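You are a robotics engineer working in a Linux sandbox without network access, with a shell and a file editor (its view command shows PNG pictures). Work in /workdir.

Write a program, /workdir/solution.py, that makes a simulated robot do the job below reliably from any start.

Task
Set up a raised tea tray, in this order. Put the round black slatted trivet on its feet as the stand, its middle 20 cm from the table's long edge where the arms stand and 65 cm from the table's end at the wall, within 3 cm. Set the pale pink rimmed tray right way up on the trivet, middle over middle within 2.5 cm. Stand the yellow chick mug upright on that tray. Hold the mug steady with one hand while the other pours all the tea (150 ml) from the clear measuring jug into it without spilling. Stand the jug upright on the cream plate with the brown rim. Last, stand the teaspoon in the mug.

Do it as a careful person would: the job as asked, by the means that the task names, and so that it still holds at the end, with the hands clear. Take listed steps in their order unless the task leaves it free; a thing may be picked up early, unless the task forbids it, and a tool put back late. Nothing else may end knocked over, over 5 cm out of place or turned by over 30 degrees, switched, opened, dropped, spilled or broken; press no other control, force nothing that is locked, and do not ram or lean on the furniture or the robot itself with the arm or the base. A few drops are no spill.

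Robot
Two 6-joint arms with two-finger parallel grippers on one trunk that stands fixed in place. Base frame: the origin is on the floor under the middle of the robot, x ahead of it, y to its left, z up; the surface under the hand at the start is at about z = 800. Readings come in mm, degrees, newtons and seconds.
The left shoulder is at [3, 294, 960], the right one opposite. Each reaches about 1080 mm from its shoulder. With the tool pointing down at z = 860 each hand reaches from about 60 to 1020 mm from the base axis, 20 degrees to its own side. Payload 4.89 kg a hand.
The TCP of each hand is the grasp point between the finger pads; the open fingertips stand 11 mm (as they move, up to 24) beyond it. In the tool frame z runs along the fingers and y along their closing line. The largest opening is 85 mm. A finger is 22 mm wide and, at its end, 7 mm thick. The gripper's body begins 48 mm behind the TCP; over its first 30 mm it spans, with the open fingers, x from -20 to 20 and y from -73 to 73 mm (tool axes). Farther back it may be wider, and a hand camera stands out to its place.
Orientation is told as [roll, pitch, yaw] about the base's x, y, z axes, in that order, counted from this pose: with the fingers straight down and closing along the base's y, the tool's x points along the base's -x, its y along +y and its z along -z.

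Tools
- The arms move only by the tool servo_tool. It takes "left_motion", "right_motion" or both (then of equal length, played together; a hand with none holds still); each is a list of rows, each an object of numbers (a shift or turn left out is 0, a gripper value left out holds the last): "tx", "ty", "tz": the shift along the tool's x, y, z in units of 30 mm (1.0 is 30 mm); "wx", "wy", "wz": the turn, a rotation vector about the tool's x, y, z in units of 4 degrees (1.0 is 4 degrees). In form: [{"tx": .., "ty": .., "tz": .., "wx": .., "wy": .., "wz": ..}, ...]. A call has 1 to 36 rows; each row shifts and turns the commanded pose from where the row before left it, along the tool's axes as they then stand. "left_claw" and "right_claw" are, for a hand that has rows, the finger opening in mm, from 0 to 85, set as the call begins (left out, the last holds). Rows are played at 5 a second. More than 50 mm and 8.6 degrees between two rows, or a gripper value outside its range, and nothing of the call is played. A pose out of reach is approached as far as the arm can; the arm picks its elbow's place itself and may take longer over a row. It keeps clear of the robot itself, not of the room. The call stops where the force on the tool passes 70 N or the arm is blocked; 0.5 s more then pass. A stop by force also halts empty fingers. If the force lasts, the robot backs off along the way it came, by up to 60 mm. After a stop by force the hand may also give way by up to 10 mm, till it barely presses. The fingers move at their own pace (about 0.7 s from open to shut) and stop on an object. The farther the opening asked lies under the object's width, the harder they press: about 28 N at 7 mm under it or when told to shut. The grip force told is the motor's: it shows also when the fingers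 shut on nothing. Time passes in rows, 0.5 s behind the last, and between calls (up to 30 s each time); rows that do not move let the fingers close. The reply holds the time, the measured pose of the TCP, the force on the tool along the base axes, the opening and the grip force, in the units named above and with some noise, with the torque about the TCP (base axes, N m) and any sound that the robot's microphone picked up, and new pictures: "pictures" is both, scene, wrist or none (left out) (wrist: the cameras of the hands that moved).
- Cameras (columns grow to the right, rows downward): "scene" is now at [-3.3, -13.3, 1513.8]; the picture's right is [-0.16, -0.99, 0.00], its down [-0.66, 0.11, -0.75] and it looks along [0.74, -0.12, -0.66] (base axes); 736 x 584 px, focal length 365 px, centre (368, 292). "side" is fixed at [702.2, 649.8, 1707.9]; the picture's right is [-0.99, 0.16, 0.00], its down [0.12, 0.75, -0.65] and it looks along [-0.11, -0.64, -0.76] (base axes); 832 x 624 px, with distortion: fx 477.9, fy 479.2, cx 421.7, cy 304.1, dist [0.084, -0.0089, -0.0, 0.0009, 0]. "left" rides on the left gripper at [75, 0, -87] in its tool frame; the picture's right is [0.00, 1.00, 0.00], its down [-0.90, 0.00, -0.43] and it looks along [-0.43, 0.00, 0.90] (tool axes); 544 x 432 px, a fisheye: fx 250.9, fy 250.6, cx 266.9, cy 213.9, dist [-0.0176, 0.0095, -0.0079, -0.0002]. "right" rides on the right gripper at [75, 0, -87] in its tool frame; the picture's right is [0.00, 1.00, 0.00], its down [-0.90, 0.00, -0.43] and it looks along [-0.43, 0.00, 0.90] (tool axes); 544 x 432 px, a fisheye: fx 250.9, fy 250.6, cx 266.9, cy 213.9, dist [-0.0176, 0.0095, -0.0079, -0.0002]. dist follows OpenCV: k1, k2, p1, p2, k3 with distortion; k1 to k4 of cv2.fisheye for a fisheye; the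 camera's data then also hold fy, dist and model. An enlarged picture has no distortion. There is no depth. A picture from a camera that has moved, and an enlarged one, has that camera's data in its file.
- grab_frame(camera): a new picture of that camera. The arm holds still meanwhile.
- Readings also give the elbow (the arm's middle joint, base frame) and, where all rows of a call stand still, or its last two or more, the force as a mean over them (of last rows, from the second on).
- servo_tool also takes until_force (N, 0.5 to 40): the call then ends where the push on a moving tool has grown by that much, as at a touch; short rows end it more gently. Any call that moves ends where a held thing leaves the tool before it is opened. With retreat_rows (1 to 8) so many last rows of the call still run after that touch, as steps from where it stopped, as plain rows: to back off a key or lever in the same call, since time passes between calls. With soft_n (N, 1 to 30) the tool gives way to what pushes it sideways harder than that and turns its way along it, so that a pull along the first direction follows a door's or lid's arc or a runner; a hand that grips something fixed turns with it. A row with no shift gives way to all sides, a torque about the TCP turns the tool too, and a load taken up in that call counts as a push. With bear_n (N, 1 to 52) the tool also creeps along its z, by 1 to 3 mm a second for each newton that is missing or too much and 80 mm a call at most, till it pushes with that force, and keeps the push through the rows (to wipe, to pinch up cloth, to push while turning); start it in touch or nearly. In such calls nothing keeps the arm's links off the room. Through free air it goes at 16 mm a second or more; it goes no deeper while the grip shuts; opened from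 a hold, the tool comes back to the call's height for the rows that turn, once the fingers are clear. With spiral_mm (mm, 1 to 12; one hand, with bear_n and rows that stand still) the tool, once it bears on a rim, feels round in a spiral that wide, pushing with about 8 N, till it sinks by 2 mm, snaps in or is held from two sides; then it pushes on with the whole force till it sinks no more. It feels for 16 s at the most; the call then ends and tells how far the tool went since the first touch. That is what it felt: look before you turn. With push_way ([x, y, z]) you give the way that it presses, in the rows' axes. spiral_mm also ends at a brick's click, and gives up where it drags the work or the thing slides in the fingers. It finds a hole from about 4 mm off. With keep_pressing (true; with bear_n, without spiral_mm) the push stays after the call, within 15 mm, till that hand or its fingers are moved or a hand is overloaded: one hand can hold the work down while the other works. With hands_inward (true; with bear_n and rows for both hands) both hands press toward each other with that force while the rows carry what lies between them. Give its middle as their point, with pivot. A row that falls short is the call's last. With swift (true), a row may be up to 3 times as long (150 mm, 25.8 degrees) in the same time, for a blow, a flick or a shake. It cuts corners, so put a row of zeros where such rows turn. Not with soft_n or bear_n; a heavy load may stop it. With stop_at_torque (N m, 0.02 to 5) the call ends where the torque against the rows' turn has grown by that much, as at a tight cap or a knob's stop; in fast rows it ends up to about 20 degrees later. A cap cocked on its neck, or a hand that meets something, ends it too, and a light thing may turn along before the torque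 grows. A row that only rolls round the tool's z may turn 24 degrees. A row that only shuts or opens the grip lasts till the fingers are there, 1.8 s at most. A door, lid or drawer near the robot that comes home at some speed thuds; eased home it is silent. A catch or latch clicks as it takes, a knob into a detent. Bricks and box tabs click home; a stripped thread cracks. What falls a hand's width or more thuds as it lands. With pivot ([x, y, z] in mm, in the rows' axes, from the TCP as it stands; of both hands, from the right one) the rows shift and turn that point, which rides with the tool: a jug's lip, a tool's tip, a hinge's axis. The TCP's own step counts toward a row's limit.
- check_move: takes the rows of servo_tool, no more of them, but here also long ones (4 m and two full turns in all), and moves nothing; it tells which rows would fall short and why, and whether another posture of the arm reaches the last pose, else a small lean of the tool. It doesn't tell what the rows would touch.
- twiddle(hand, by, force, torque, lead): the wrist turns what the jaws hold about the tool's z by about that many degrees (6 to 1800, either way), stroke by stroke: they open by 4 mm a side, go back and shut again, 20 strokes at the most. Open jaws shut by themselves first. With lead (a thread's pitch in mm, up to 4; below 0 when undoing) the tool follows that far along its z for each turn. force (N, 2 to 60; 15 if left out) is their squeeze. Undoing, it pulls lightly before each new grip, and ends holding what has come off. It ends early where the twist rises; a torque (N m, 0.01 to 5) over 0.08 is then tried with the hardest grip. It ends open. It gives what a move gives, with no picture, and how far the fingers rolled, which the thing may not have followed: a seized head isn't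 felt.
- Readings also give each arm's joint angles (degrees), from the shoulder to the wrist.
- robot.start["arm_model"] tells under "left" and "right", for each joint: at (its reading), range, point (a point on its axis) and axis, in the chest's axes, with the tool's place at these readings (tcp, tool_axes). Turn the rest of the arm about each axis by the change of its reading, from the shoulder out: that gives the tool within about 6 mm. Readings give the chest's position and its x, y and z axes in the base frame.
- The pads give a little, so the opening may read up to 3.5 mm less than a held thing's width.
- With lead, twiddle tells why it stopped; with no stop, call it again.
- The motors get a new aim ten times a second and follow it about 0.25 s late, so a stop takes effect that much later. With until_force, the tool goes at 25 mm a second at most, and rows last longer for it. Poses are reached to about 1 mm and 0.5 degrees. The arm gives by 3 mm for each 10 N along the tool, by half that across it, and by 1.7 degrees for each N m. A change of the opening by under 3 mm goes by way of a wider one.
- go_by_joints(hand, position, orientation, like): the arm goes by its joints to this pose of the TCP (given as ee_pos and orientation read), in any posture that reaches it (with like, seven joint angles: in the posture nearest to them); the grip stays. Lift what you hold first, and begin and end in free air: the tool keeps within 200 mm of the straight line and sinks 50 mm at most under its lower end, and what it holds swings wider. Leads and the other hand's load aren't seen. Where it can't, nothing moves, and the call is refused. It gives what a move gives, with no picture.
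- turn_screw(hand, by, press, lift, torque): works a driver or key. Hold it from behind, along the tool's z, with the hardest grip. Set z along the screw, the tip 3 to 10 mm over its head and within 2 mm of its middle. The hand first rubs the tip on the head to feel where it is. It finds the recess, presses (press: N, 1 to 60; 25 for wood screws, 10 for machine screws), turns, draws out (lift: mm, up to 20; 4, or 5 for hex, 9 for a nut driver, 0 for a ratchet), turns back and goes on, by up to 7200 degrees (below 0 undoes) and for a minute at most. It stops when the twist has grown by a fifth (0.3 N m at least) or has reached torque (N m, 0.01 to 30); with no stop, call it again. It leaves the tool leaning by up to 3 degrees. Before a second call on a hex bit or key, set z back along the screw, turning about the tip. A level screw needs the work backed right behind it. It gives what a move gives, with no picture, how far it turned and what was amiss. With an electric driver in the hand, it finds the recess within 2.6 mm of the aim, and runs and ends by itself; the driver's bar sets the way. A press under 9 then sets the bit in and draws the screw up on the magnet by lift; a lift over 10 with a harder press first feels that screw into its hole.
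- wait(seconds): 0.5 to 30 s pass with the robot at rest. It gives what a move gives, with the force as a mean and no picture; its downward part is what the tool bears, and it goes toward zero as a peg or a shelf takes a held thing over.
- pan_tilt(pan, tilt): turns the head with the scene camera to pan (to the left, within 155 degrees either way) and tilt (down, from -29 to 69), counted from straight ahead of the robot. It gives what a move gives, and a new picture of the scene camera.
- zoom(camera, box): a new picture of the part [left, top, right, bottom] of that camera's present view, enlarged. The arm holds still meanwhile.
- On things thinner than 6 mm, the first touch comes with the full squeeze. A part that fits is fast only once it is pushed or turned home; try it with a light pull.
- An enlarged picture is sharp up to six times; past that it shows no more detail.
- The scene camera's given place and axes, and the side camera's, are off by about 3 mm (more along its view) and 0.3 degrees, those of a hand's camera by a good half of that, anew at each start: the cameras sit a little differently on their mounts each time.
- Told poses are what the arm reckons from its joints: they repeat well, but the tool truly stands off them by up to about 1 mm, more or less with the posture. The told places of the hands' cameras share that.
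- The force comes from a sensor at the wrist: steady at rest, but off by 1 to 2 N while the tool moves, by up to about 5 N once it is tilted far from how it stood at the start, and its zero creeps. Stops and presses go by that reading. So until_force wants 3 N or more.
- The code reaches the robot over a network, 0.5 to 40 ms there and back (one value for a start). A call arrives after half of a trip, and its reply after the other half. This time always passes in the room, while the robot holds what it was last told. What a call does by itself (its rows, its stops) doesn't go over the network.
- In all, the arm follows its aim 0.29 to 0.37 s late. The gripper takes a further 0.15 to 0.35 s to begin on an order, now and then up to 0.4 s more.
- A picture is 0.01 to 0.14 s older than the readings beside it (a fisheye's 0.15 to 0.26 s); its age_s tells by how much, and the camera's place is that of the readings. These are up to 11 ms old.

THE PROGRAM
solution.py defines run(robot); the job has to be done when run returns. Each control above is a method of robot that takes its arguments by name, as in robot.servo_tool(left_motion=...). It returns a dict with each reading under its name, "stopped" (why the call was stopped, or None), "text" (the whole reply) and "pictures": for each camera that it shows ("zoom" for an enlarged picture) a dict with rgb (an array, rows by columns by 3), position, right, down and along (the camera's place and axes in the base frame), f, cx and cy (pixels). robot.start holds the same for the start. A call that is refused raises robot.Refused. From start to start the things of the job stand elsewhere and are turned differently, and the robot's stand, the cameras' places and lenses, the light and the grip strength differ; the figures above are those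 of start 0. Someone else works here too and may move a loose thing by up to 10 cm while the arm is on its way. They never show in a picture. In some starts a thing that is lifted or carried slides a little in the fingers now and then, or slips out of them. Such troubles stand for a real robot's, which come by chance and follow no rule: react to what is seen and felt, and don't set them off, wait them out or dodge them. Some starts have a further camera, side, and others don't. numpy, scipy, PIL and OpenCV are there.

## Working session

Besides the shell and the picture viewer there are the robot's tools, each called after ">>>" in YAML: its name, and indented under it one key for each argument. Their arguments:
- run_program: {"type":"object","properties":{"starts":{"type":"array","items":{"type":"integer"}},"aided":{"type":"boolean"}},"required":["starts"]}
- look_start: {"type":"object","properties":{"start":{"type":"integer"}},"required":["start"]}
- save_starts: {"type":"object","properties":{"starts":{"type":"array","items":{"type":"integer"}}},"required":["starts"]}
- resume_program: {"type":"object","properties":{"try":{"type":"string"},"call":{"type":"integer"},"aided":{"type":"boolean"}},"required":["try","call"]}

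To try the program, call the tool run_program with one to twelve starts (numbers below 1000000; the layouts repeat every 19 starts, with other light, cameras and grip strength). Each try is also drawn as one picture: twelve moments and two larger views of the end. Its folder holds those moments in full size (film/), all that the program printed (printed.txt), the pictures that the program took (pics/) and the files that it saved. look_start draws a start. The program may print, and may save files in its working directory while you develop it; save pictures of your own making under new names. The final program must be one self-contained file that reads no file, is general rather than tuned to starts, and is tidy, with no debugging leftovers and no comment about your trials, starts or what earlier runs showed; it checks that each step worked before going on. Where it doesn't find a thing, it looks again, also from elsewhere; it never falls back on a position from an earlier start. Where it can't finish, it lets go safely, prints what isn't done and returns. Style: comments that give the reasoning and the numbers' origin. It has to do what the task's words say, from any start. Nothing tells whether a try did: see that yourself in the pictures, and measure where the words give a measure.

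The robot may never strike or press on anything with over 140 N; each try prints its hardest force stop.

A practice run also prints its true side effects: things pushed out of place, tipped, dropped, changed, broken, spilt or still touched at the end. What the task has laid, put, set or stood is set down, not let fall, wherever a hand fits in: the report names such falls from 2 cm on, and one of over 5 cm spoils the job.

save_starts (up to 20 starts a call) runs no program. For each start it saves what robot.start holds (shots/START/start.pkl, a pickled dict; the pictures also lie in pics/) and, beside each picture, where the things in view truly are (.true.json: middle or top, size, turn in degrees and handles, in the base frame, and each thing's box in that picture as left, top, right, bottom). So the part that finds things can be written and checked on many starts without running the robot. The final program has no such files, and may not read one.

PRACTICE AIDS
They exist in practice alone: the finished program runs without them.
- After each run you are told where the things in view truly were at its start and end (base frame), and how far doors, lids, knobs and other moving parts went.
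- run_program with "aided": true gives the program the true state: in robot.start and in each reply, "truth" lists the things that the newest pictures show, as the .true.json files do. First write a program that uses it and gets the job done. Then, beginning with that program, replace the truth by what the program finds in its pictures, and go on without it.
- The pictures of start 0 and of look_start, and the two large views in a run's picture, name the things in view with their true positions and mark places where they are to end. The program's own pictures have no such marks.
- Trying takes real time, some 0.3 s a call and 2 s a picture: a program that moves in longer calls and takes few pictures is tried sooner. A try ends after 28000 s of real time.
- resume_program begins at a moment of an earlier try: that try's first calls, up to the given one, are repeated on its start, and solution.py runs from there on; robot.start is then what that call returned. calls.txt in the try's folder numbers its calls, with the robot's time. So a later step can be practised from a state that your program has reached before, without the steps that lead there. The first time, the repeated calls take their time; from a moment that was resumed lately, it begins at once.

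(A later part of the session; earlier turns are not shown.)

View /workdir/view/scn.png

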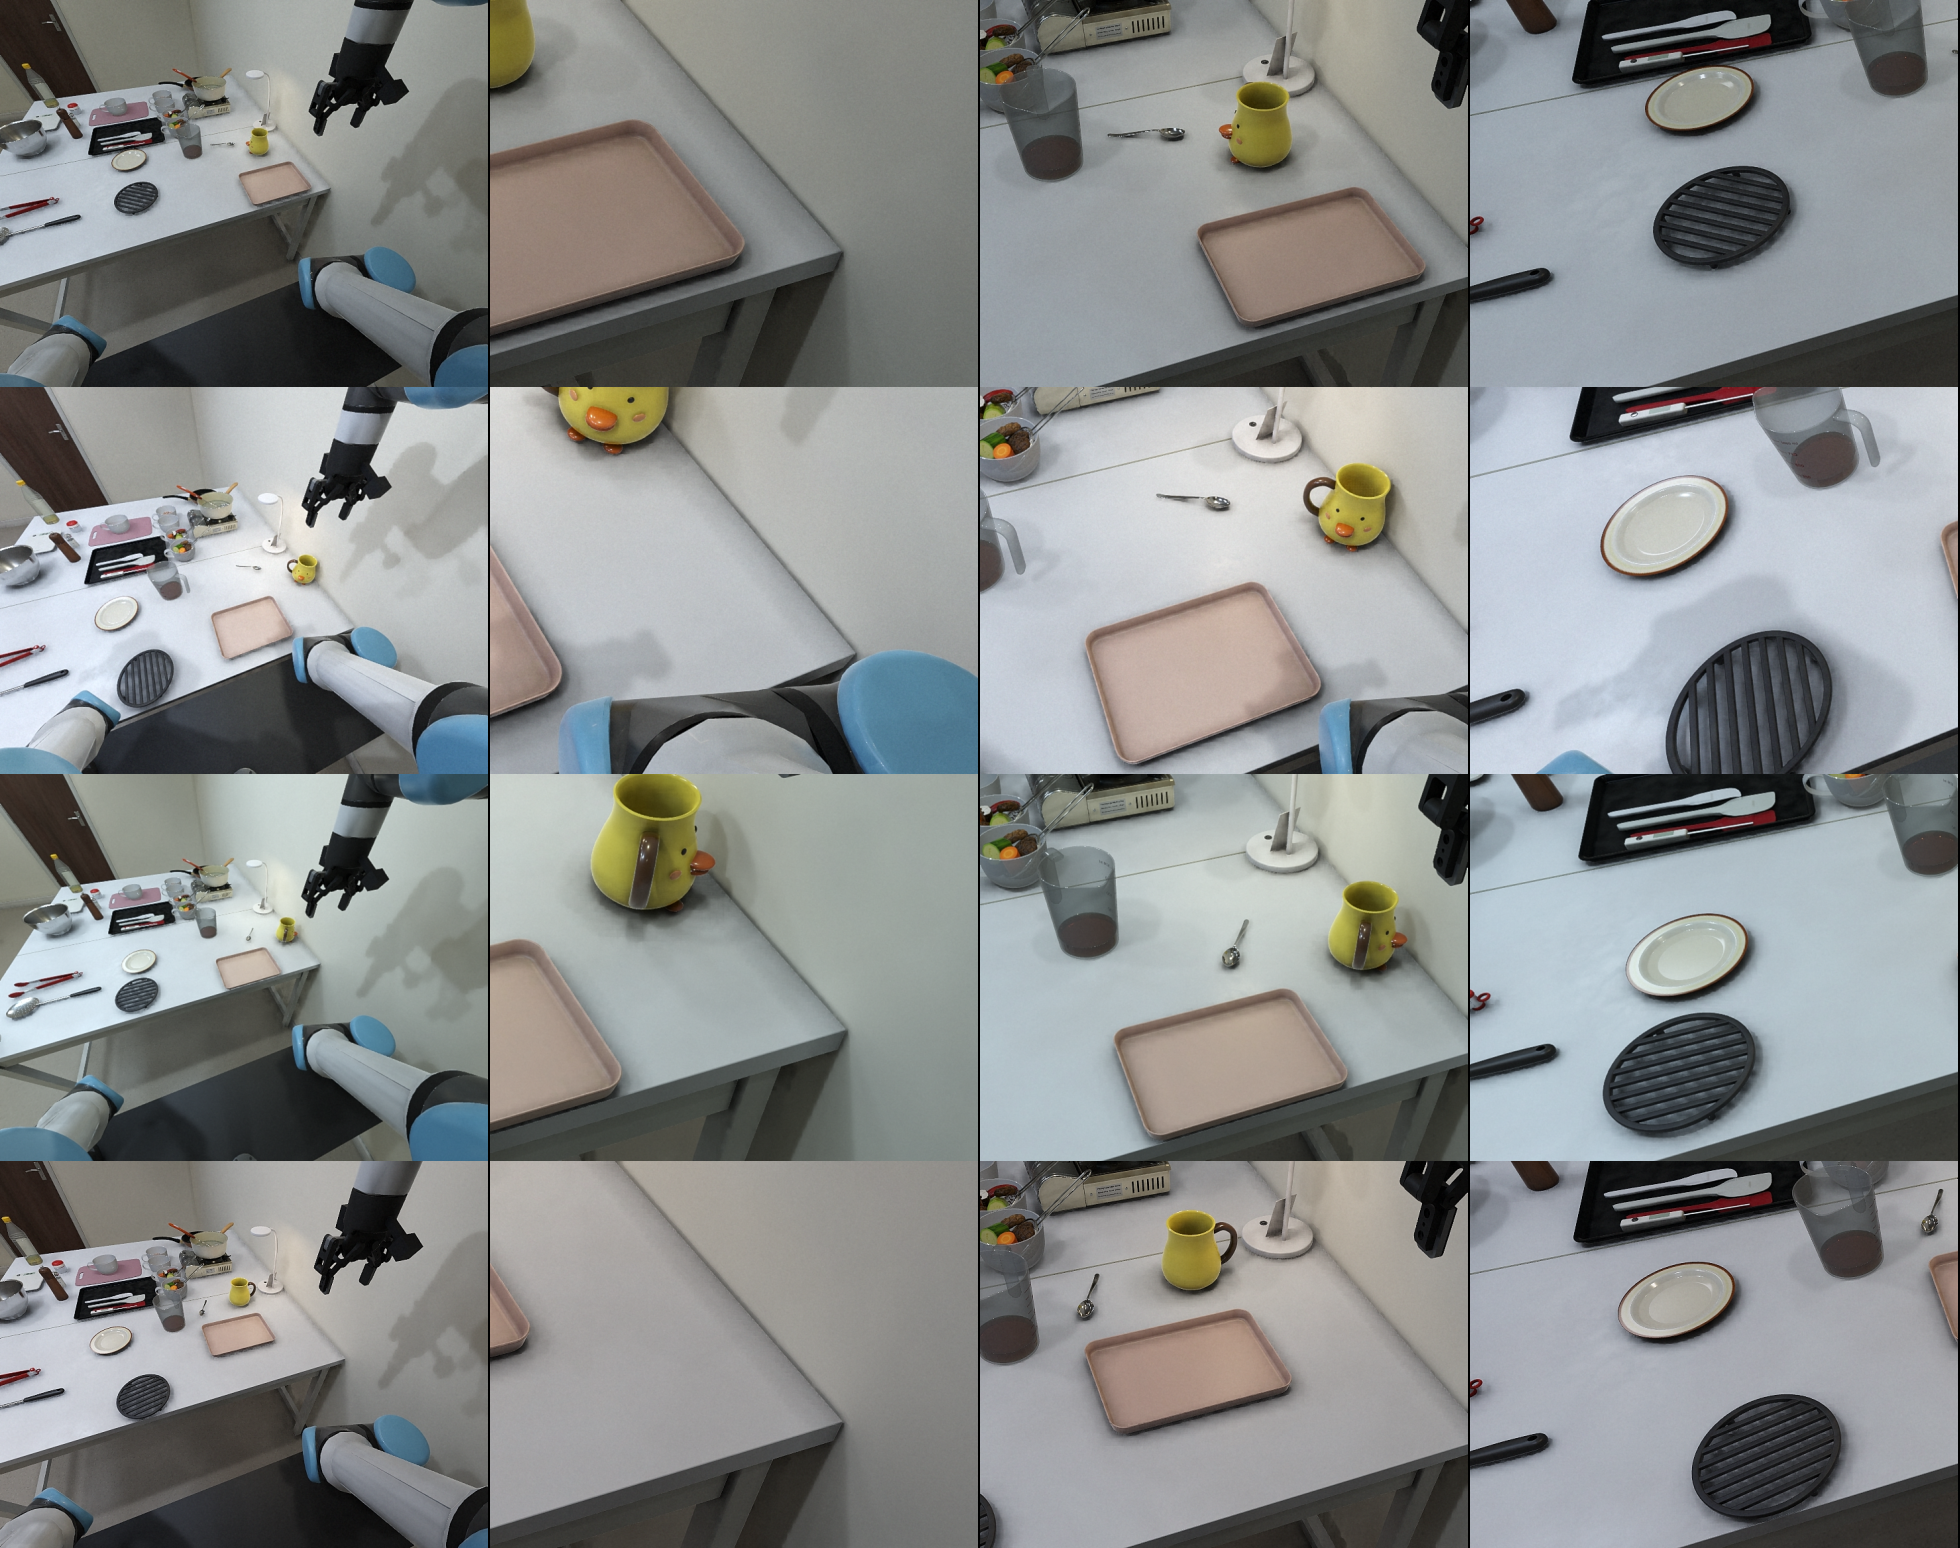

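```bash
cd /workdir; ls; wc -l src/*; cat src/a_geometry.py
```

```text
__pycache__
build.py
data.py
dev.py
f1.txt
f2.txt
fake.py
fakelib.py
kin.py
mont.py
pics
runs
shots
solution.py
src
start0
t6.py
t_overlay.py
tools_truth.py
truthpose.py
view
  248 src/a_geometry.py
  100 src/b_room.py
  195 src/c_arms.py
  194 src/e_plans.py
  340 src/f_job.py
   46 src/x_stub_eyes.py
   49 src/z_dev.py
 1172 total
"""Set up a raised tea tray: trivet, tray, mug, tea, jug on its plate, spoon in the mug.

The head camera finds the table and the things on it; a hand's camera measures each thing again
just before it is touched. Every move is first checked against a simple model of the room, and
every step is checked afterwards and done again if it did not work.

Lengths are in mm, angles in degrees and forces in N. A pose is a 4 x 4 matrix in the base frame.
A thing's frame has its origin in the middle of its underside, with z up.
"""
import warnings
from collections import namedtuple
from contextlib import contextmanager

import cv2
import numpy as np
from scipy.ndimage import maximum_filter1d, uniform_filter1d
from scipy.spatial.transform import Rotation

# A level tool is the singular case of roll, pitch and yaw; the angles given for it are still right.
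warnings.filterwarnings("ignore", message="Gimbal lock")


class Trouble(Exception):
    """An attempt did not work; the message says why."""


# ------------------------------------------------------------------------------------ geometry

UP = np.array([0.0, 0.0, 1.0])
TOOL_DOWN = np.diag([-1.0, 1.0, -1.0])  # the tool's axes at roll = pitch = yaw = 0
TABLE_Z = 800.0


def norm(v):
    return np.linalg.norm(v, axis=-1)


def unit(v):
    v = np.asarray(v, float)
    return v / np.maximum(norm(v), 1e-9)[..., None]


def way(heading):
    """The level unit vector(s) of this heading."""
    a = np.radians(heading)
    return np.stack([np.cos(a), np.sin(a), 0.0 * a], -1)


def heading_of(v):
    return np.degrees(np.arctan2(v[..., 1], v[..., 0]))


def wrapped(angle):
    return (angle + 180.0) % 360.0 - 180.0


def at(x=0.0, y=0.0, z=0.0):
    """The pure shift(s) by x, y, z."""
    shift = np.stack(np.broadcast_arrays(x, y, z), -1)
    poses = np.tile(np.eye(4), shift.shape[:-1] + (1, 1))
    poses[..., :3, 3] = shift
    return poses


def spin(axis, angle):
    """The pure turn(s) about the axis "x", "y" or "z"."""
    a = np.radians(angle)
    i, j = {"x": (1, 2), "y": (2, 0), "z": (0, 1)}[axis]
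    poses = at(0.0 * a)
    poses[..., i, i] = poses[..., j, j] = np.cos(a)
    poses[..., j, i], poses[..., i, j] = np.sin(a), -np.sin(a)
    return poses


def placed(x, y, z, yaw):
    """The pose(s) of an upright thing."""
    return at(x, y, z) @ spin("z", yaw)


def aim(heading, lean=0.0, flip=False):
    """A tool whose fingers lean from straight down toward the heading and close across it.

    The hand's camera is then behind and under the fingers, or above them with flip.
    """
    return spin("z", heading) @ spin("y", 180.0 - lean) @ spin("z", 180.0 * flip)


def inv(pose):
    return np.linalg.inv(pose)


def place_of(pose):
    return pose[..., :3, 3]


def yaw_of(pose):
    return heading_of(pose[..., :3, 0])


def raised(pose, height):
    return at(z=height) @ pose


def backed(pose, length):
    """The tool drawn back along its fingers."""
    return pose @ at(z=-np.asarray(length, float))


def carried(pose, points):
    """Points given in the frame(s) of pose, in the base frame."""
    return points @ np.swapaxes(pose[..., :3, :3], -1, -2) + pose[..., None, :3, 3]


def angle_between(a, b):
    trace = (a[..., :3, :3] * b[..., :3, :3]).sum((-1, -2))
    return np.degrees(np.arccos(np.clip((trace - 1) / 2, -1, 1)))


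def between(a, b, share):
    """The pose(s) that share of the straight way from pose a to pose b."""
    share = np.asarray(share, float)[..., None]
    turn = Rotation.from_matrix(a[:3, :3].T @ b[:3, :3]).as_rotvec()
    poses = at(*np.moveaxis(place_of(a) + share * (place_of(b) - place_of(a)), -1, 0))
    poses[..., :3, :3] = a[:3, :3] @ Rotation.from_rotvec(share * turn).as_matrix()
    return poses


def line(*corners, step=12.0):
    """Poses along straight legs through the corners, at most step mm and 4 degrees apart."""
    legs = [corners[0][None]]
    for a, b in zip(corners, corners[1:]):
        count = int(max(norm(place_of(b) - place_of(a)) / step, angle_between(a, b) / 4.0)) + 1
        legs.append(between(a, b, np.arange(1, count + 1) / count))
    return np.concatenate(legs)


def ring(radius, z, count):
    return radius * way(np.arange(count) * 360.0 / count) + z * UP


def balls(points, radius):
    """Rows of x, y, z, radius: the shape in which arms and loads are checked for room."""
    points = np.asarray(points, float)
    return np.concatenate([points, np.broadcast_to(radius, points.shape[:-1])[..., None]], -1)


def balls_at(pose, shape):
    return balls(carried(pose, shape[:, :3]), shape[:, 3])


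# ------------------------------------------------------------------------------------ the arms

# Lengths and joint ranges as robot.start["arm_model"] gives them, without the fixed third joint.
HANDS = ("left", "right")
SIDE = {"left": 1.0, "right": -1.0}
UPPER_ARM, FOREARM, WRIST_SIDE, WRIST_LINK, TOOL_LENGTH = 425.0, 392.0, 134.0, 100.0, 242.0
JOINT_LOW = np.array([-170.0, -95.0, 2.0, -66.0, -170.0, -175.0])
JOINT_HIGH = np.array([170.0, 112.0, 164.0, 273.0, 170.0, 175.0])
CAMERA_IN_TOOL = at(75.0, 0.0, -87.0) @ spin("y", -25.5)  # its z is the line of sight


def other(hand):
    return HANDS[hand == "left"]


def arm_base(hand):
    return np.array([60.0, 420.0 * SIDE[hand], 960.0])


def joints_for(poses, hand, posture):
    """Joint angles for tool poses, and how many degrees they keep from limits (< 0: no reach).

    Posture +1 is the one of the start, for a hand that points down; -1 has the wrist turned
    over, which keeps it off the table when the hand is level. The fifth joint has that sign.
    """
    side, x, z = SIDE[hand], poses[..., :3, 0], poses[..., :3, 2]
    wrist = place_of(poses) - TOOL_LENGTH * z - arm_base(hand)
    offset = WRIST_SIDE / np.maximum(norm(wrist[..., :2]), WRIST_SIDE)
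    swing = heading_of(wrist) + side * np.degrees(np.arcsin(offset))
    ahead, across = way(swing), way(swing + 90.0)
    bend = posture * np.arccos(np.clip(-side * (z * across).sum(-1), -1, 1))
    pitch = np.arctan2(-(z * ahead).sum(-1), -z[..., 2]) + (posture < 0) * np.pi
    link = np.cos(pitch)[..., None] * ahead - np.sin(pitch)[..., None] * UP
    end = wrist - WRIST_LINK * link
    out, up = (end * ahead).sum(-1), end[..., 2]
    cosine = (out ** 2 + up ** 2 - UPPER_ARM ** 2 - FOREARM ** 2) / (2 * UPPER_ARM * FOREARM)
    elbow = np.arccos(np.clip(cosine, -1, 1))
    shoulder = np.arctan2(out, up) - np.arctan2(FOREARM * np.sin(elbow),
                                                UPPER_ARM + FOREARM * np.cos(elbow))
    roll = -side * np.arctan2((np.cross(x, link) * z).sum(-1), -(link * x).sum(-1))
    q = np.degrees(np.stack([-side * np.radians(swing), shoulder, elbow,
                             shoulder + elbow - pitch, bend, roll], -1))
    q[..., 3] = wrapped(q[..., 3] - 103.5) + 103.5  # about the middle of its range
    spare = np.minimum(q - JOINT_LOW, JOINT_HIGH - q).min(-1) - 5.0
    # A stretched elbow, a straight wrist and a wrist over the base axis are singular.
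    singular = np.minimum.reduce([q[..., 2] - 18.0, 72.0 - np.abs(np.abs(q[..., 4]) - 90.0),
                                  100.0 * (0.75 - offset)])
    return q, np.minimum(spare, singular)


def arm_at(q, hand):
    """The tool pose(s) at these joint angles, and the arm's links as balls."""
    side, q = SIDE[hand], np.asarray(q, float)
    ahead, across = way(-side * q[..., 0]), way(90.0 - side * q[..., 0])
    inward = -side * across

    def pointing(angle):
        return np.sin(angle) * ahead + np.cos(angle) * UP

    _, shoulder, elbow, first, bend, roll = np.moveaxis(np.radians(q)[..., None], -2, 0)
    pitch = shoulder + elbow - first
    link = pointing(pitch + np.pi / 2)
    z = np.cos(bend) * inward - np.sin(bend) * pointing(pitch)
    x = -np.cos(roll) * link + np.sin(side * roll) * np.cross(z, link)
    base = arm_base(hand) + 0.0 * ahead
    knee = base + UPPER_ARM * pointing(shoulder)
    end = knee + FOREARM * pointing(shoulder + elbow)
    corner = end + WRIST_SIDE * inward
    wrist = corner + WRIST_LINK * link
    pose = at(*np.moveaxis(wrist + TOOL_LENGTH * z, -1, 0))
    pose[..., :3, :3] = np.stack([x, np.cross(z, x), z], -1)
    # From, to, radius, number of balls: the housings and tubes as they measure in the pictures.
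    tubes = [(base + 138 * inward, knee + 138 * inward, 62, 7),
             (knee + 170 * inward, knee, 68, 3), (knee, end, 48, 8),
             (end - 20 * inward, corner, 47, 4), (corner - 25 * link, wrist, 47, 4),
             (wrist - 20 * z, wrist + 135 * z, 45, 5)]
    links = [balls(np.moveaxis(np.linspace(a, b, n), 0, -2), r) for a, b, r, n in tubes]
    return pose, np.concatenate(links, -2)


def fingertip(gap):
    """How far the fingertips stand beyond the TCP; they swing forward as they close."""
    return np.interp(gap, [20.0, 55.0, 85.0], [24.0, 20.0, 11.0])


def finger_shape(gap):
    tip, pad = fingertip(gap), gap / 2
    one = np.array([[-5, pad + 4, tip - 6, 6], [5, pad + 4, tip - 6, 6],
                    [0, pad + 6, tip - 21, 12], [0, pad + 13, tip - 42, 15]])
    return np.concatenate([one, one * [1, -1, 1, 1]])


def palm_shape(gap):
    """The gripper behind its fingers: knuckles, body and camera."""
    knuckle = np.array([[0, 32 + 0.3 * gap, -46, 17], [0, 40 + 0.18 * gap, -68, 20],
                        [0, 32, -90, 24]])
    body = np.array([[0, 0, -74, 28], [78, 0, -103, 30], [48, 0, -112, 22]])
    return np.concatenate([knuckle, knuckle * [1, -1, 1, 1], body])
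```

```bash
cd /workdir; cat src/b_room.py src/c_arms.py
```

```text
# ------------------------------------------------------------------------------------ the room

# The things' measures. The x axis runs along the tray's length, toward the handle of the mug
# and of the jug, and toward the bowl of the spoon.
TRIVET_RADIUS, TRIVET_HEIGHT = 90.0, 18.0
TRAY_HALF_LENGTH, TRAY_HALF_WIDTH, TRAY_HEIGHT, TRAY_FLOOR = 145.0, 102.5, 20.0, 3.0
MUG_RIM, MUG_HEIGHT, MUG_FLOOR, MUG_BEAK_AT = 42.0, 114.0, 4.0, 77.4
JUG_RIM, JUG_HEIGHT, JUG_LIP = 60.0, 145.0, 71.0
PLATE_RADIUS, PLATE_HEIGHT, PLATE_FLOOR = 85.0, 18.0, 5.0
SPOON_HALF_LENGTH = 70.0
TABLE_DEPTH = 620.0

# As an obstacle a thing is a few upright prisms with rounded corners:
# x, y, half length, half width, radius round that rectangle, bottom, top.
PRISMS = {
    "trivet": [(0, 0, 0, 0, TRIVET_RADIUS, 0, TRIVET_HEIGHT)],
    "tray": [(0, 0, TRAY_HALF_LENGTH - 15, TRAY_HALF_WIDTH - 15, 15, 0, TRAY_HEIGHT)],
    "mug": [(0, 0, 0, 0, 55, 0, MUG_HEIGHT), (68, 0, 10, 0, 9, 20, 102), (13, 59, 0, 0, 14, 35, 80)],
    "jug": [(0, 0, 0, 0, JUG_RIM, 0, JUG_HEIGHT), (-58, 0, 0, 0, 13, 115, JUG_HEIGHT),
            (77, 0, 14, 0, 12, 32, 138)],
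    "plate": [(0, 0, 0, 0, PLATE_RADIUS, 0, PLATE_HEIGHT)],
    "spoon": [(-20, 0, 45, 0, 5, 0, 14), (47, 0, 9, 0, 15, 0, 14)],
}
# What belongs to the room and is kept clear of, counted from the table's near corner at the wall.
FURNITURE = [
    (1000, 764, 1000, 764, 0, -800, 0),  # the two tables
    (0, -500, 3000, 500, 0, -800, 2000),  # the wall
    (523, 178, 0, 0, 56, 312, 355),  # the lamp: its head, the bend of its neck, its stem, its foot
    (548, 110, 0, 22, 25, 250, 355),
    (590, 65, 12, 12, 32, 0, 320),
    (600, 74, 0, 0, 72, 0, 25),
    (1220, 764, 600, 764, 0, 0, 90),  # the cooking things on the rear table, higher by the stove
    (1250, 350, 600, 350, 0, 0, 220),
    (70, 1440, 0, 0, 70, 0, 240),  # the kitchen roll
]
# The robot's own beam, arm bases and head post, counted from the floor under its middle.
TRUNK = [(20, 0, 130, 560, 0, 0, 800), (-60, 0, 0, 0, 60, 0, 1620)]
# As a load a thing is a set of balls.
LOADS = {
    "tray": balls([(x, y, 10) for x in np.linspace(-135, 135, 7) for y in np.linspace(-93, 93, 5)], 10),
    "mug": np.vstack([balls(ring(32, 14, 6), 14),
                      [(0, 0, 55, 55), (70, 0, 42, 18), (70, 0, 82, 18), (13, 59, 57, 15)]]),
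    "jug": np.vstack([balls(ring(36, 16, 8), 16), balls(ring(40, 70, 8), 16),
                      balls(ring(44, 129, 8), 16), [(-63, 0, 138, 8), (92, 0, 45, 14)]]),
    "spoon": balls([(x, 0, 7) for x in np.linspace(-63, 63, 6)], 7),
}


def prisms_at(pose, prisms):
    """Prisms given in the frame of an upright pose, with the heading of their length added."""
    prisms = np.array(prisms, float)
    prisms[:, :2] = carried(pose, prisms[:, :3] * [1, 1, 0])[:, :2]
    prisms[:, 5:] += pose[2, 3]
    return np.column_stack([prisms, np.full(len(prisms), yaw_of(pose))])


def distance_to_prisms(shape, prisms):
    """The least distance from a set of balls to the prisms; below 0 where they overlap."""
    px, py, half_x, half_y, radius, bottom, top, yaw = prisms.T
    x, y, z, size = np.moveaxis(shape, -1, 0)[..., None]
    c, s = np.cos(np.radians(yaw)), np.sin(np.radians(yaw))
    dx = np.abs(c * (x - px) + s * (y - py)) - half_x
    dy = np.abs(c * (y - py) - s * (x - px)) - half_y
    beside = np.hypot(np.maximum(dx, 0), np.maximum(dy, 0)) + np.minimum(np.maximum(dx, dy), 0) - radius
    over = np.maximum(z - top, bottom - z)
    apart = np.hypot(np.maximum(beside, 0), np.maximum(over, 0)) + np.minimum(np.maximum(beside, over), 0)
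    return (apart - size).min((-1, -2))


def distance_to_balls(shape, others):
    a, b = shape[..., :3], others[:, :3]
    squared = (a * a).sum(-1)[..., None] + (b * b).sum(-1) - 2 * a @ b.T
    return (np.sqrt(np.maximum(squared, 0)) - shape[..., 3:] - others[:, 3]).min((-1, -2))


class Room:
    """What has been seen so far: the table, the things of the job and other things lying about."""

    def __init__(self):
        self.corner = None  # pose of the table's near corner at the wall, x into the table
        self.things = {}
        self.strays = np.zeros((0, 8))  # low prisms over whatever else shows on the table

    def on_table(self, x, y, yaw=0.0):
        """The pose(s) x from the table's long edge and y from its end at the wall."""
        return self.corner @ placed(x, y, 0.0, yaw)

    def prisms(self, skip=()):
        parts = [prisms_at(np.eye(4), TRUNK), self.strays]
        if self.corner is None:
            parts.append(prisms_at(at(z=TABLE_Z), [(1000, 0, 850, 2000, 0, 0, 250)]))
        else:
            parts.append(prisms_at(self.corner, FURNITURE[1:] if "table" in skip else FURNITURE))
        parts += [prisms_at(pose, PRISMS[name]) for name, pose in self.things.items() if name not in skip]
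        return np.vstack(parts)

    def clearance(self, shape, skip=()):
        return distance_to_prisms(shape, self.prisms(skip))


# ------------------------------------------------------------------------------------ moving

AMPLE = 30.0  # room beyond this many mm makes a pose no better
WIDE_OPEN = 85.0
PARK = {"left": at(300.0, 450.0, 1270.0) @ aim(0.0), "right": at(300.0, -350.0, 1270.0) @ aim(0.0)}
PARK_TURNED_OVER = np.array([-25.0, -20.0, 110.0, -20.0, -90.0, 0.0])  # joint angles


def joint_line(*corners):
    """Joint angles along straight legs through the corners, at most 2 degrees apart."""
    legs = [np.linspace(a, b, int(np.abs(b - a).max() / 2.0) + 2)[1:] for a, b in zip(corners, corners[1:])]
    return np.concatenate([corners[0][None]] + legs)


def paced(path, step, turn):
    """The path cut into calls of at most 36 poses, each speeding up and slowing down gently."""
    effort = np.maximum(norm(np.diff(place_of(path), axis=0)) / step, angle_between(path[:-1], path[1:]) / turn)
    reached = np.concatenate([[0.0], np.cumsum(effort + 1e-9)])
    calls = int(reached[-1] / 33.0) + 1
    count = int(np.ceil(reached[-1] / calls)) + 2
    speed = np.minimum(1.0, np.minimum(np.arange(count) + 1, count - np.arange(count)) / 3.0)
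    for call in range(calls):
        marks = (call + np.cumsum(speed) / speed.sum()) * reached[-1] / calls
        index = np.interp(marks, reached, np.arange(len(path)))
        legs = np.minimum(index.astype(int), len(path) - 2)
        yield [between(path[i], path[i + 1], share) for i, share in zip(legs, index - legs)]


def rows_for(start, poses):
    """The rows of servo_tool that lead through the poses: units of 30 mm and 4 degrees."""
    rows = []
    for pose in poses:
        change, start = inv(start) @ pose, pose
        turn = Rotation.from_matrix(change[:3, :3]).as_rotvec(degrees=True)
        values = np.concatenate([place_of(change) / 30.0, turn / 4.0])
        rows.append(dict(zip(("tx", "ty", "tz", "wx", "wy", "wz"), values.tolist())))
    return rows


class Arms:
    """Moves the arms, and tells whether the room leaves space for a pose."""

    def __init__(self, robot, room):
        self.robot, self.room, self.readings = robot, room, robot.start
        # Rows count from the pose last commanded, which under load is not quite the one measured.
        self.aimed = {hand: self.tool(hand) for hand in HANDS}
        self.holding = {hand: None for hand in HANDS}  # (name, the tool's pose in the thing's frame)
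        self.supposed = {}

    def tool(self, hand):
        pose = at(*self.readings[hand + "_ee_pos"])
        turn = Rotation.from_euler("xyz", self.readings[hand + "_orientation"], degrees=True)
        pose[:3, :3] = turn.as_matrix() @ TOOL_DOWN
        return pose

    def joints(self, hand):
        return np.delete(self.readings[hand + "_joint angles"], 2)

    def posture(self, hand):
        return np.sign(self.joints(hand)[4])

    def gap(self, hand):
        return self.readings[hand + "_finger_gap"]

    def shape(self, hand):
        """The arm and its gripper as they stand, as balls."""
        q, tool, gap = self.supposed.get(hand) or (self.joints(hand), self.tool(hand), self.gap(hand))
        return np.vstack([arm_at(q, hand)[1], balls_at(tool, palm_shape(gap)), balls_at(tool, finger_shape(gap))])

    @contextmanager
    def imagined(self, hand, posture, tool, gap):
        """Plan for the other arm as if this one stood at that tool pose."""
        self.supposed[hand] = (joints_for(tool, hand, posture)[0], tool, gap)
        try:
            yield
        finally:
            del self.supposed[hand]

    def spare(self, hand, posture, poses, gap, touching=()):
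        """The room to spare at these tool poses in mm, up to AMPLE; below 0 where there is none.

        touching names what the gripper is meant to come close to. A degree left to a joint's
        limit counts as 2 mm. The margins cover the errors of the models and of the pictures.
        """
        q, free = joints_for(poses, hand, posture)
        spare = np.atleast_1d(np.minimum(2.0 * free, AMPLE))
        q, poses, flat = q.reshape(-1, 6), poses.reshape(-1, 4, 4), spare.reshape(-1)
        neighbour = np.vstack([self.shape(other(hand)), balls([arm_base(other(hand))], 90.0)])
        reachable = np.flatnonzero(flat > -15.0)
        for i in np.array_split(reachable, len(reachable) // 400 + 1):
            links = arm_at(q[i], hand)[1]
            palm, fingers = balls_at(poses[i], palm_shape(gap)), balls_at(poses[i], finger_shape(gap))
            flat[i] = np.minimum.reduce([
                flat[i], self.room.clearance(links) - 12.0,
                self.room.clearance(palm, set(touching) - {"table"}) - 5.0,
                2.0 * self.room.clearance(fingers, touching) - 4.0,
                distance_to_balls(np.concatenate([links, palm, fingers], -2), neighbour) - 15.0,
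                # The arm's own gripper against its upper arm and forearm, the first 16 balls.
                (norm(palm[:, :, None, :3] - links[:, None, :16, :3]) - palm[:, :, None, 3]
                 - links[:, None, :16, 3]).min((1, 2))])
        return flat.reshape(np.shape(free))

    def path_spare(self, hand, posture, path, gap, touching=()):
        """The least room along a path; none if a joint would have to jump."""
        if np.abs(np.diff(joints_for(path, hand, posture)[0], axis=0)).max() > 30.0:
            return -AMPLE
        return self.spare(hand, posture, path, gap, touching).min()

    def play(self, hand, poses, claw=None, **options):
        """One call of servo_tool. Tells whether it ended at a touch that until_force asked for."""
        if claw is not None:
            options[hand + "_claw"] = claw
        options[hand + "_motion"] = rows_for(self.aimed[hand], poses)
        self.readings = self.robot.servo_tool(**options)
        stopped = self.readings["stopped"]
        short = norm(place_of(self.tool(hand)) - place_of(poses[-1])) > 12.0
        self.aimed[hand] = self.tool(hand) if stopped or short else poses[-1]
        if stopped and "until_force" in options and "as much as was asked" in stopped:
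            return True
        if stopped or short:
            raise Trouble(f"the {hand} arm stopped: {stopped or 'it fell short of its aim'}")
        return False

    def follow(self, hand, path, step=40.0, turn=7.0, claw=None, **options):
        """Follow a path at step mm and turn degrees a row at most. Tells whether it met a touch."""
        path = np.concatenate([self.aimed[hand][None], path])
        return any(self.play(hand, poses, claw, **options) for poses in paced(path, step, turn))

    def go(self, hand, *corners, **options):
        return self.follow(hand, line(self.aimed[hand], *corners), **options)

    def feel(self, hand, goal, force=4.0):
        """Creep straight toward the goal till something is touched. Tells whether it was."""
        return self.go(hand, goal, step=4.0, until_force=force)

    def set_fingers(self, hand, opening):
        # Eight rows are 1.6 s: the gripper's delay of up to 0.75 s and its 0.7 s of travel.
        self.play(hand, [self.aimed[hand]] * 8, opening)

    def route(self, hand, goal):
        """A free way by the joints to the goal, in the arm's present posture."""
        posture, start = self.posture(hand), self.aimed[hand]
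        ends = joints_for(np.stack([start, goal]), hand, posture)[0]
        over = joints_for(raised(np.stack([start, goal]), 90.0), hand, posture)[0]
        load = self.holding[hand]
        gap, touching = (self.gap(hand), (load[0],)) if load else (WIDE_OPEN, ())

        def room_along(path):
            spare = self.spare(hand, posture, path, gap, touching)
            if load:
                shape = balls_at(path @ inv(load[1]), LOADS[load[0]])
                spare = np.minimum(spare, self.room.clearance(shape, touching) - 10.0)
            # Keep further off on the way than at its ends, where there may be little choice.
            from_ends = np.minimum(norm(place_of(path) - place_of(start)), norm(place_of(path) - place_of(goal)))
            return spare - np.minimum(min(spare[0], spare[-1], 0.0) - 2.0 + from_ends / 10.0, 10.0)

        scatter = np.random.default_rng(0).normal(size=(150, 6)) * [20, 20, 25, 35, 20, 20]
        detours = ends.mean(0) + [0, -10, 0, 0, 0, 0] + scatter[np.argsort(norm(scatter))]
        detours = detours[np.sign(detours[:, 4]) == posture]
        options = [[], [over[1]], [over[0]], list(over)] + [[q] for q in detours] + [
            [over[0], q, over[1]] for q in detours]
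        for stops in options:
            path = arm_at(joint_line(ends[0], *stops, ends[1]), hand)[0]
            if room_along(path).min() >= 0:
                return path
        raise Trouble(f"the {hand} arm finds no free way")

    def travel(self, hand, goal, posture=None):
        """Go round whatever is in the way. An empty hand opens as it goes."""
        if posture not in (None, self.posture(hand)):
            self.turn_wrist_over(hand, posture)
        if self.holding[hand]:
            self.follow(hand, self.route(hand, goal), step=25.0, turn=5.0)
        else:
            self.follow(hand, self.route(hand, goal), claw=WIDE_OPEN)

    def turn_wrist_over(self, hand, posture):
        """Change the posture, high over the table: rows can't lead through the straight wrist."""
        before, after = (np.array([-5.0, -15.0, 100.0, 40.0, 28.0 * sign, 0.0]) for sign in (-posture, posture))
        self.travel(hand, arm_at(before, hand)[0])
        goal = arm_at(after, hand)[0]
        turn = Rotation.from_matrix(goal[:3, :3] @ TOOL_DOWN).as_euler("xyz", degrees=True)
        self.readings = self.robot.go_by_joints(hand=hand, position=place_of(goal).tolist(),
                                                orientation=turn.tolist(), like=np.insert(after, 2, 0.0).tolist())
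        self.aimed[hand] = self.tool(hand)
        if self.posture(hand) != posture:
            raise Trouble(f"the {hand} wrist did not turn over")

    def park(self, hand):
        """Take an empty hand up and back, out of the head camera's view of the table."""
        goal = PARK[hand] if self.posture(hand) > 0 else arm_at(PARK_TURNED_OVER, hand)[0]
        if norm(place_of(self.aimed[hand]) - place_of(goal)) > 5.0:
            self.travel(hand, goal)
```

```bash
cd /workdir; cat src/e_plans.py
```

```text
# ------------------------------------------------------------------------------------ planning

APPROACH = 70.0  # the last straight stretch along the fingers, onto a thing and off it again
POINTING_DOWN = [("right", 1), ("left", 1)]  # the arms and postures for a grip from above
POURING_ARM = ("left", -1)
CARRY_HEIGHTS = np.array([22.0, 36.0, 50.0, 65.0, 80.0, 110.0, 150.0])  # the lowest that is free is used

# Ways to take a thing: the tool's poses in the thing's frame, how little each is liked, the opening
# to come with, and the least and the most that the gap may read once the fingers have it.
Grasps = namedtuple("Grasps", "poses costs opening gaps")
Grip = namedtuple("Grip", "hand posture pose opening gaps")


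def grid(*axes):
    return [axis.ravel() for axis in np.meshgrid(*[np.asarray(a, float) for a in axes], indexing="ij")]


def rim_pinch(angle, radius, height, flare, lean, flip):
    """One finger on either side of a wall that flares outward, the pads' middle at that height."""
    return placed(0, 0, 0, angle) @ at(radius, 0, height) @ spin("y", flare) @ aim(90.0, lean, flip) @ at(z=-12.0)


def tray_grasps():
    """The middle of a long side, where the tray's weight has the shortest lever."""
    angle, lean, flip = grid((90, -90), np.arange(-30, 31, 10), (0, 1))
    # The lowest corner of a pad stays 7 mm over the table, clear of the tray's floor too.
    height = 7.0 + 12.0 * np.cos(np.radians(lean)) + 11.0 * np.abs(np.sin(np.radians(lean)))
    return Grasps(rim_pinch(angle, TRAY_HALF_WIDTH - 2.5, height, 15.0, lean, flip), 2.0 * np.abs(lean), 22.0, (1.0, 9.0))


def mug_grasps():
    """The rim, away from the handle: the body is wider than the gripper opens."""
    angle, lean, flip = grid(np.arange(45, 316, 15), np.arange(-40, 41, 10), (0, 1))
    return Grasps(rim_pinch(angle, MUG_RIM - 3.0, MUG_HEIGHT - 12.0, 0.0, lean, flip), 0.6 * np.abs(lean), 36.0, (2.0, 14.0))


def jug_rim_grasps():
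    """The rim between handle and spout; good for moving the jug, though not for pouring."""
    angle, lean, flip = grid(np.r_[45:136:15, 225:316:15], np.arange(-40, 41, 10), (0, 1))
    return Grasps(rim_pinch(angle, JUG_RIM - 2.0, JUG_HEIGHT - 15.0, 4.0, lean, flip), 0.6 * np.abs(lean), 36.0, (1.0, 12.0))


def jug_hook_grasps():
    """From the side, one finger through the handle just under its top, as a hand holds a jug.

    The pads lie flat on the handle's 10 mm thick leg, 96 mm from the jug's axis. The TCP stops
    9 mm short of the leg's middle, or the inner knuckle would meet the jug's wall.
    """
    heading, lean = grid((-90, 90), (90, 75))
    return Grasps(at(96.0, 0.0, 104.0) @ aim(heading, lean, True) @ at(z=-9.0), 90.0 - lean, 33.0, (6.0, 14.0))


def mug_handle_grasps():
    """Across the outermost part of the handle, from the side and above, leaving the mouth free."""
    lean, flip = grid((50, 60), (0, 1))
    return Grasps(at(82.0, 0.0, 72.0) @ aim(180.0, lean, flip), lean - 50.0, 45.0, (8.0, 24.0))


def spoon_grasps(leans):
    """Across the handle 25 mm behind the middle, where it arches off the table.

    A pad's lowest corner is on the table. A lean above 0 points the fingers toward the bowl.
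    """
    lean, flip = grid(leans, (0, 1))
    corner = at(-11.0 * np.sign(lean) * (1 - 2 * flip), 0.0, -fingertip(0.0))
    return Grasps(at(-25.0, 0.0, 0.5) @ aim(0.0, lean, flip) @ corner, 0.0 * lean, 28.0, (2.0, 13.0))


def pour_path(mug, heading):
    """The jug's poses from upright beside the mug to empty, its spout toward the heading.

    Tea 23 mm deep reaches the lip at a tilt of about 68 degrees and is gone by 90. So by 62 the
    lip is in its place, 20 mm over the rim and 12 mm short of the axis to allow for the stream's
    throw. Before that it is further back and higher, to keep the jug off the mug and the tray.
    """
    tilt = np.arange(0.0, 106.0)
    early = np.clip(1.0 - tilt / 62.0, 0.0, 1.0)
    lip = at(-12.0 - 78.0 * early, 0.0, MUG_HEIGHT + 20.0 + 62.0 * np.sqrt(early * (2.0 - early)))
    return placed(*place_of(mug), heading) @ lip @ spin("y", tilt) @ placed(-JUG_LIP, 0.0, -JUG_HEIGHT, 180.0)


class Planner:
    """Chooses among the ways to look at, take and carry a thing."""

    def __init__(self, arms, room):
        self.arms, self.room = arms, room

    def effort(self, hand, posture, poses):
        """How far the joints have to go; changing the posture counts as a long way."""
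        apart = np.abs(joints_for(poses, hand, posture)[0] - self.arms.joints(hand)).max(-1)
        return 0.1 * apart + 20.0 * (posture != self.arms.posture(hand))

    def viewpoints(self, hand, point, distance):
        """Tool poses whose camera looks down on the point, the best first."""
        tilt, heading, roll = grid((0, 12, 24, 36, 48), np.arange(0, 360, 30), np.arange(0, 360, 30))
        sight = at(*point) @ spin("z", heading) @ spin("y", 180.0 - tilt) @ spin("z", roll)
        # The point shows 10 degrees off the picture's middle, on the side away from the fingers.
        poses = sight @ at(z=-distance) @ spin("y", -10.0) @ inv(CAMERA_IN_TOOL)
        posture = self.arms.posture(hand)
        spare = self.arms.spare(hand, posture, poses, WIDE_OPEN)
        costs = np.where(spare > 5.0, tilt - 0.5 * spare + self.effort(hand, posture, poses), np.inf)
        return [(costs[i], hand, poses[i]) for i in np.argsort(costs) if np.isfinite(costs[i])]

    def room_to_grip(self, hand, posture, tools, opening, touching):
        """The room to spare for coming to these tool poses along the fingers, or leaving them."""
        return np.minimum(self.arms.spare(hand, posture, tools, opening, touching),
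                          self.arms.spare(hand, posture, backed(tools, APPROACH), WIDE_OPEN, touching))

    def grips(self, name, pose, grasps, arms):
        """The grips that reach a thing in this pose, with their costs, the best first."""
        found, tools = [], pose @ grasps.poses
        for hand, posture in arms:
            spare = self.room_to_grip(hand, posture, tools, grasps.opening, (name, "table"))
            costs = grasps.costs - 2.0 * spare + self.effort(hand, posture, tools)
            found += [(costs[i], Grip(hand, posture, grasps.poses[i], grasps.opening, grasps.gaps))
                      for i in np.flatnonzero(spare >= 0)]
        return sorted(found, key=lambda option: option[0])

    def carry_path(self, name, grip, start, end):
        """The tool's path that takes an upright thing low over the table to the end pose, or None."""
        leg = (place_of(end) - place_of(start)) * [1, 1, 0]
        turn = wrapped(yaw_of(end) - yaw_of(start))
        clear = 30.0 if name == "tray" else 15.0  # a tray held by its rim sags on the far side
        for bow, turn in [(b, t) for b in (0, 70, -70, 150, -150) for t in (turn, turn - 360.0 * np.sign(turn))]:
            share = np.linspace(0, 1, int(max((norm(leg) + 2 * abs(bow)) / 12.0, abs(turn) / 4.0)) + 2)
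            spots = place_of(start) + np.outer(share, leg) + np.outer(bow * np.sin(np.pi * share), way(heading_of(leg) + 90))
            level = placed(spots[:, 0], spots[:, 1], TABLE_Z, yaw_of(start) + turn * share)
            layers = raised(level[:, None], CARRY_HEIGHTS)
            q, free = joints_for(layers @ grip.pose, grip.hand, grip.posture)
            if free.max(1).min() < 0 or np.abs(np.diff(q[:, 2], axis=0)).max() > 30.0:
                continue
            room = self.room.clearance(balls_at(layers, LOADS[name]), (name,))
            needed = np.minimum(clear, room[[0, -1]].max(1).min() - 1.0)  # it may stand close by the wall
            fits = (room >= needed) & (self.arms.spare(grip.hand, grip.posture, layers @ grip.pose, grip.gaps[1], (name,)) >= 0)
            if not fits.any(1).all():
                continue
            height = uniform_filter1d(maximum_filter1d(CARRY_HEIGHTS[fits.argmax(1)], 7), 7)
            level = raised(level, height)
            path = np.concatenate([line(start, level[0]), level, line(level[-1], end)]) @ grip.pose
            if self.arms.path_spare(grip.hand, grip.posture, path, grip.gaps[1], (name, "table")) >= 0:
                return path
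        return None

    def transfer(self, name, grips, start, targets, costs):
        """The best of the grips with the best of the target poses that it can be carried to, or None."""
        options = []
        for cost, grip in grips[:80]:
            tools = targets @ grip.pose
            spare = self.room_to_grip(grip.hand, grip.posture, tools, grip.opening, (name, "table"))
            q = joints_for(np.concatenate([tools, [start @ grip.pose]]), grip.hand, grip.posture)[0]
            total = cost + costs - 2.0 * spare + 0.1 * np.abs(q[:-1] - q[-1]).max(-1)
            options += [(total[i], grip, targets[i]) for i in np.argsort(np.where(spare >= 0, total, np.inf))[:12]
                        if spare[i] >= 0]
        for _, grip, target in sorted(options, key=lambda option: option[0])[:60]:
            if self.carry_path(name, grip, start, raised(target, 12.0)) is not None:
                return grip, target
        return None

    def free_spots(self, name):
        """Upright poses on the bare table around a thing, to set it down in and take it anew."""
        here = self.room.things[name]
        dx, dy, yaw = grid(np.arange(-240, 121, 60), np.arange(-240, 421, 60), np.arange(0, 360, 30))
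        spots = placed(here[0, 3] + dx, here[1, 3] + dy, TABLE_Z, yaw)
        depth = place_of(inv(self.room.corner) @ spots)[:, 0]
        room = self.room.clearance(balls_at(spots, LOADS[name]), (name, "table"))
        good = (room > 30.0) & (depth > 100.0)
        costs = 0.1 * np.hypot(dx, dy) + 0.1 * np.abs(wrapped(yaw - yaw_of(here))) - 0.3 * np.minimum(room, 100.0)
        return spots[good], costs[good]

    def pours(self, hooks, holder):
        """The ways to pour with these grasps on the jug: (cost, the grasp's index, the jug's poses)."""
        found, (hand, posture) = [], POURING_ARM
        for heading in np.arange(0.0, 360.0, 15.0):
            path = pour_path(self.room.things["mug"], heading)
            jug = balls_at(path[::3], LOADS["jug"])
            room = min(distance_to_balls(jug, self.arms.shape(holder)).min() - 15.0,
                       self.room.clearance(jug, ("jug", "mug")).min() - 5.0)
            for i, pose in enumerate(hooks.poses):
                spare = min(room, self.arms.path_spare(hand, posture, path[::3] @ pose, hooks.gaps[1], ("jug",)))
                if spare >= 0:
                    found.append((-3.0 * spare, i, path))
        return found

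    def pour_from(self, jug, hooks, pours):
        """The best grip on a jug in this pose, and the pour that it can be carried to, or None."""
        options = [(cost + extra + 0.1 * abs(wrapped(yaw_of(path[0]) - yaw_of(jug))), grip, path)
                   for cost, grip in self.grips("jug", jug, hooks, [POURING_ARM])
                   for extra, i, path in pours if np.array_equal(hooks.poses[i], grip.pose)]
        for _, grip, path in sorted(options, key=lambda option: option[0])[:8]:
            if self.carry_path("jug", grip, jug, path[0]) is not None:
                return grip, path
        return None
```

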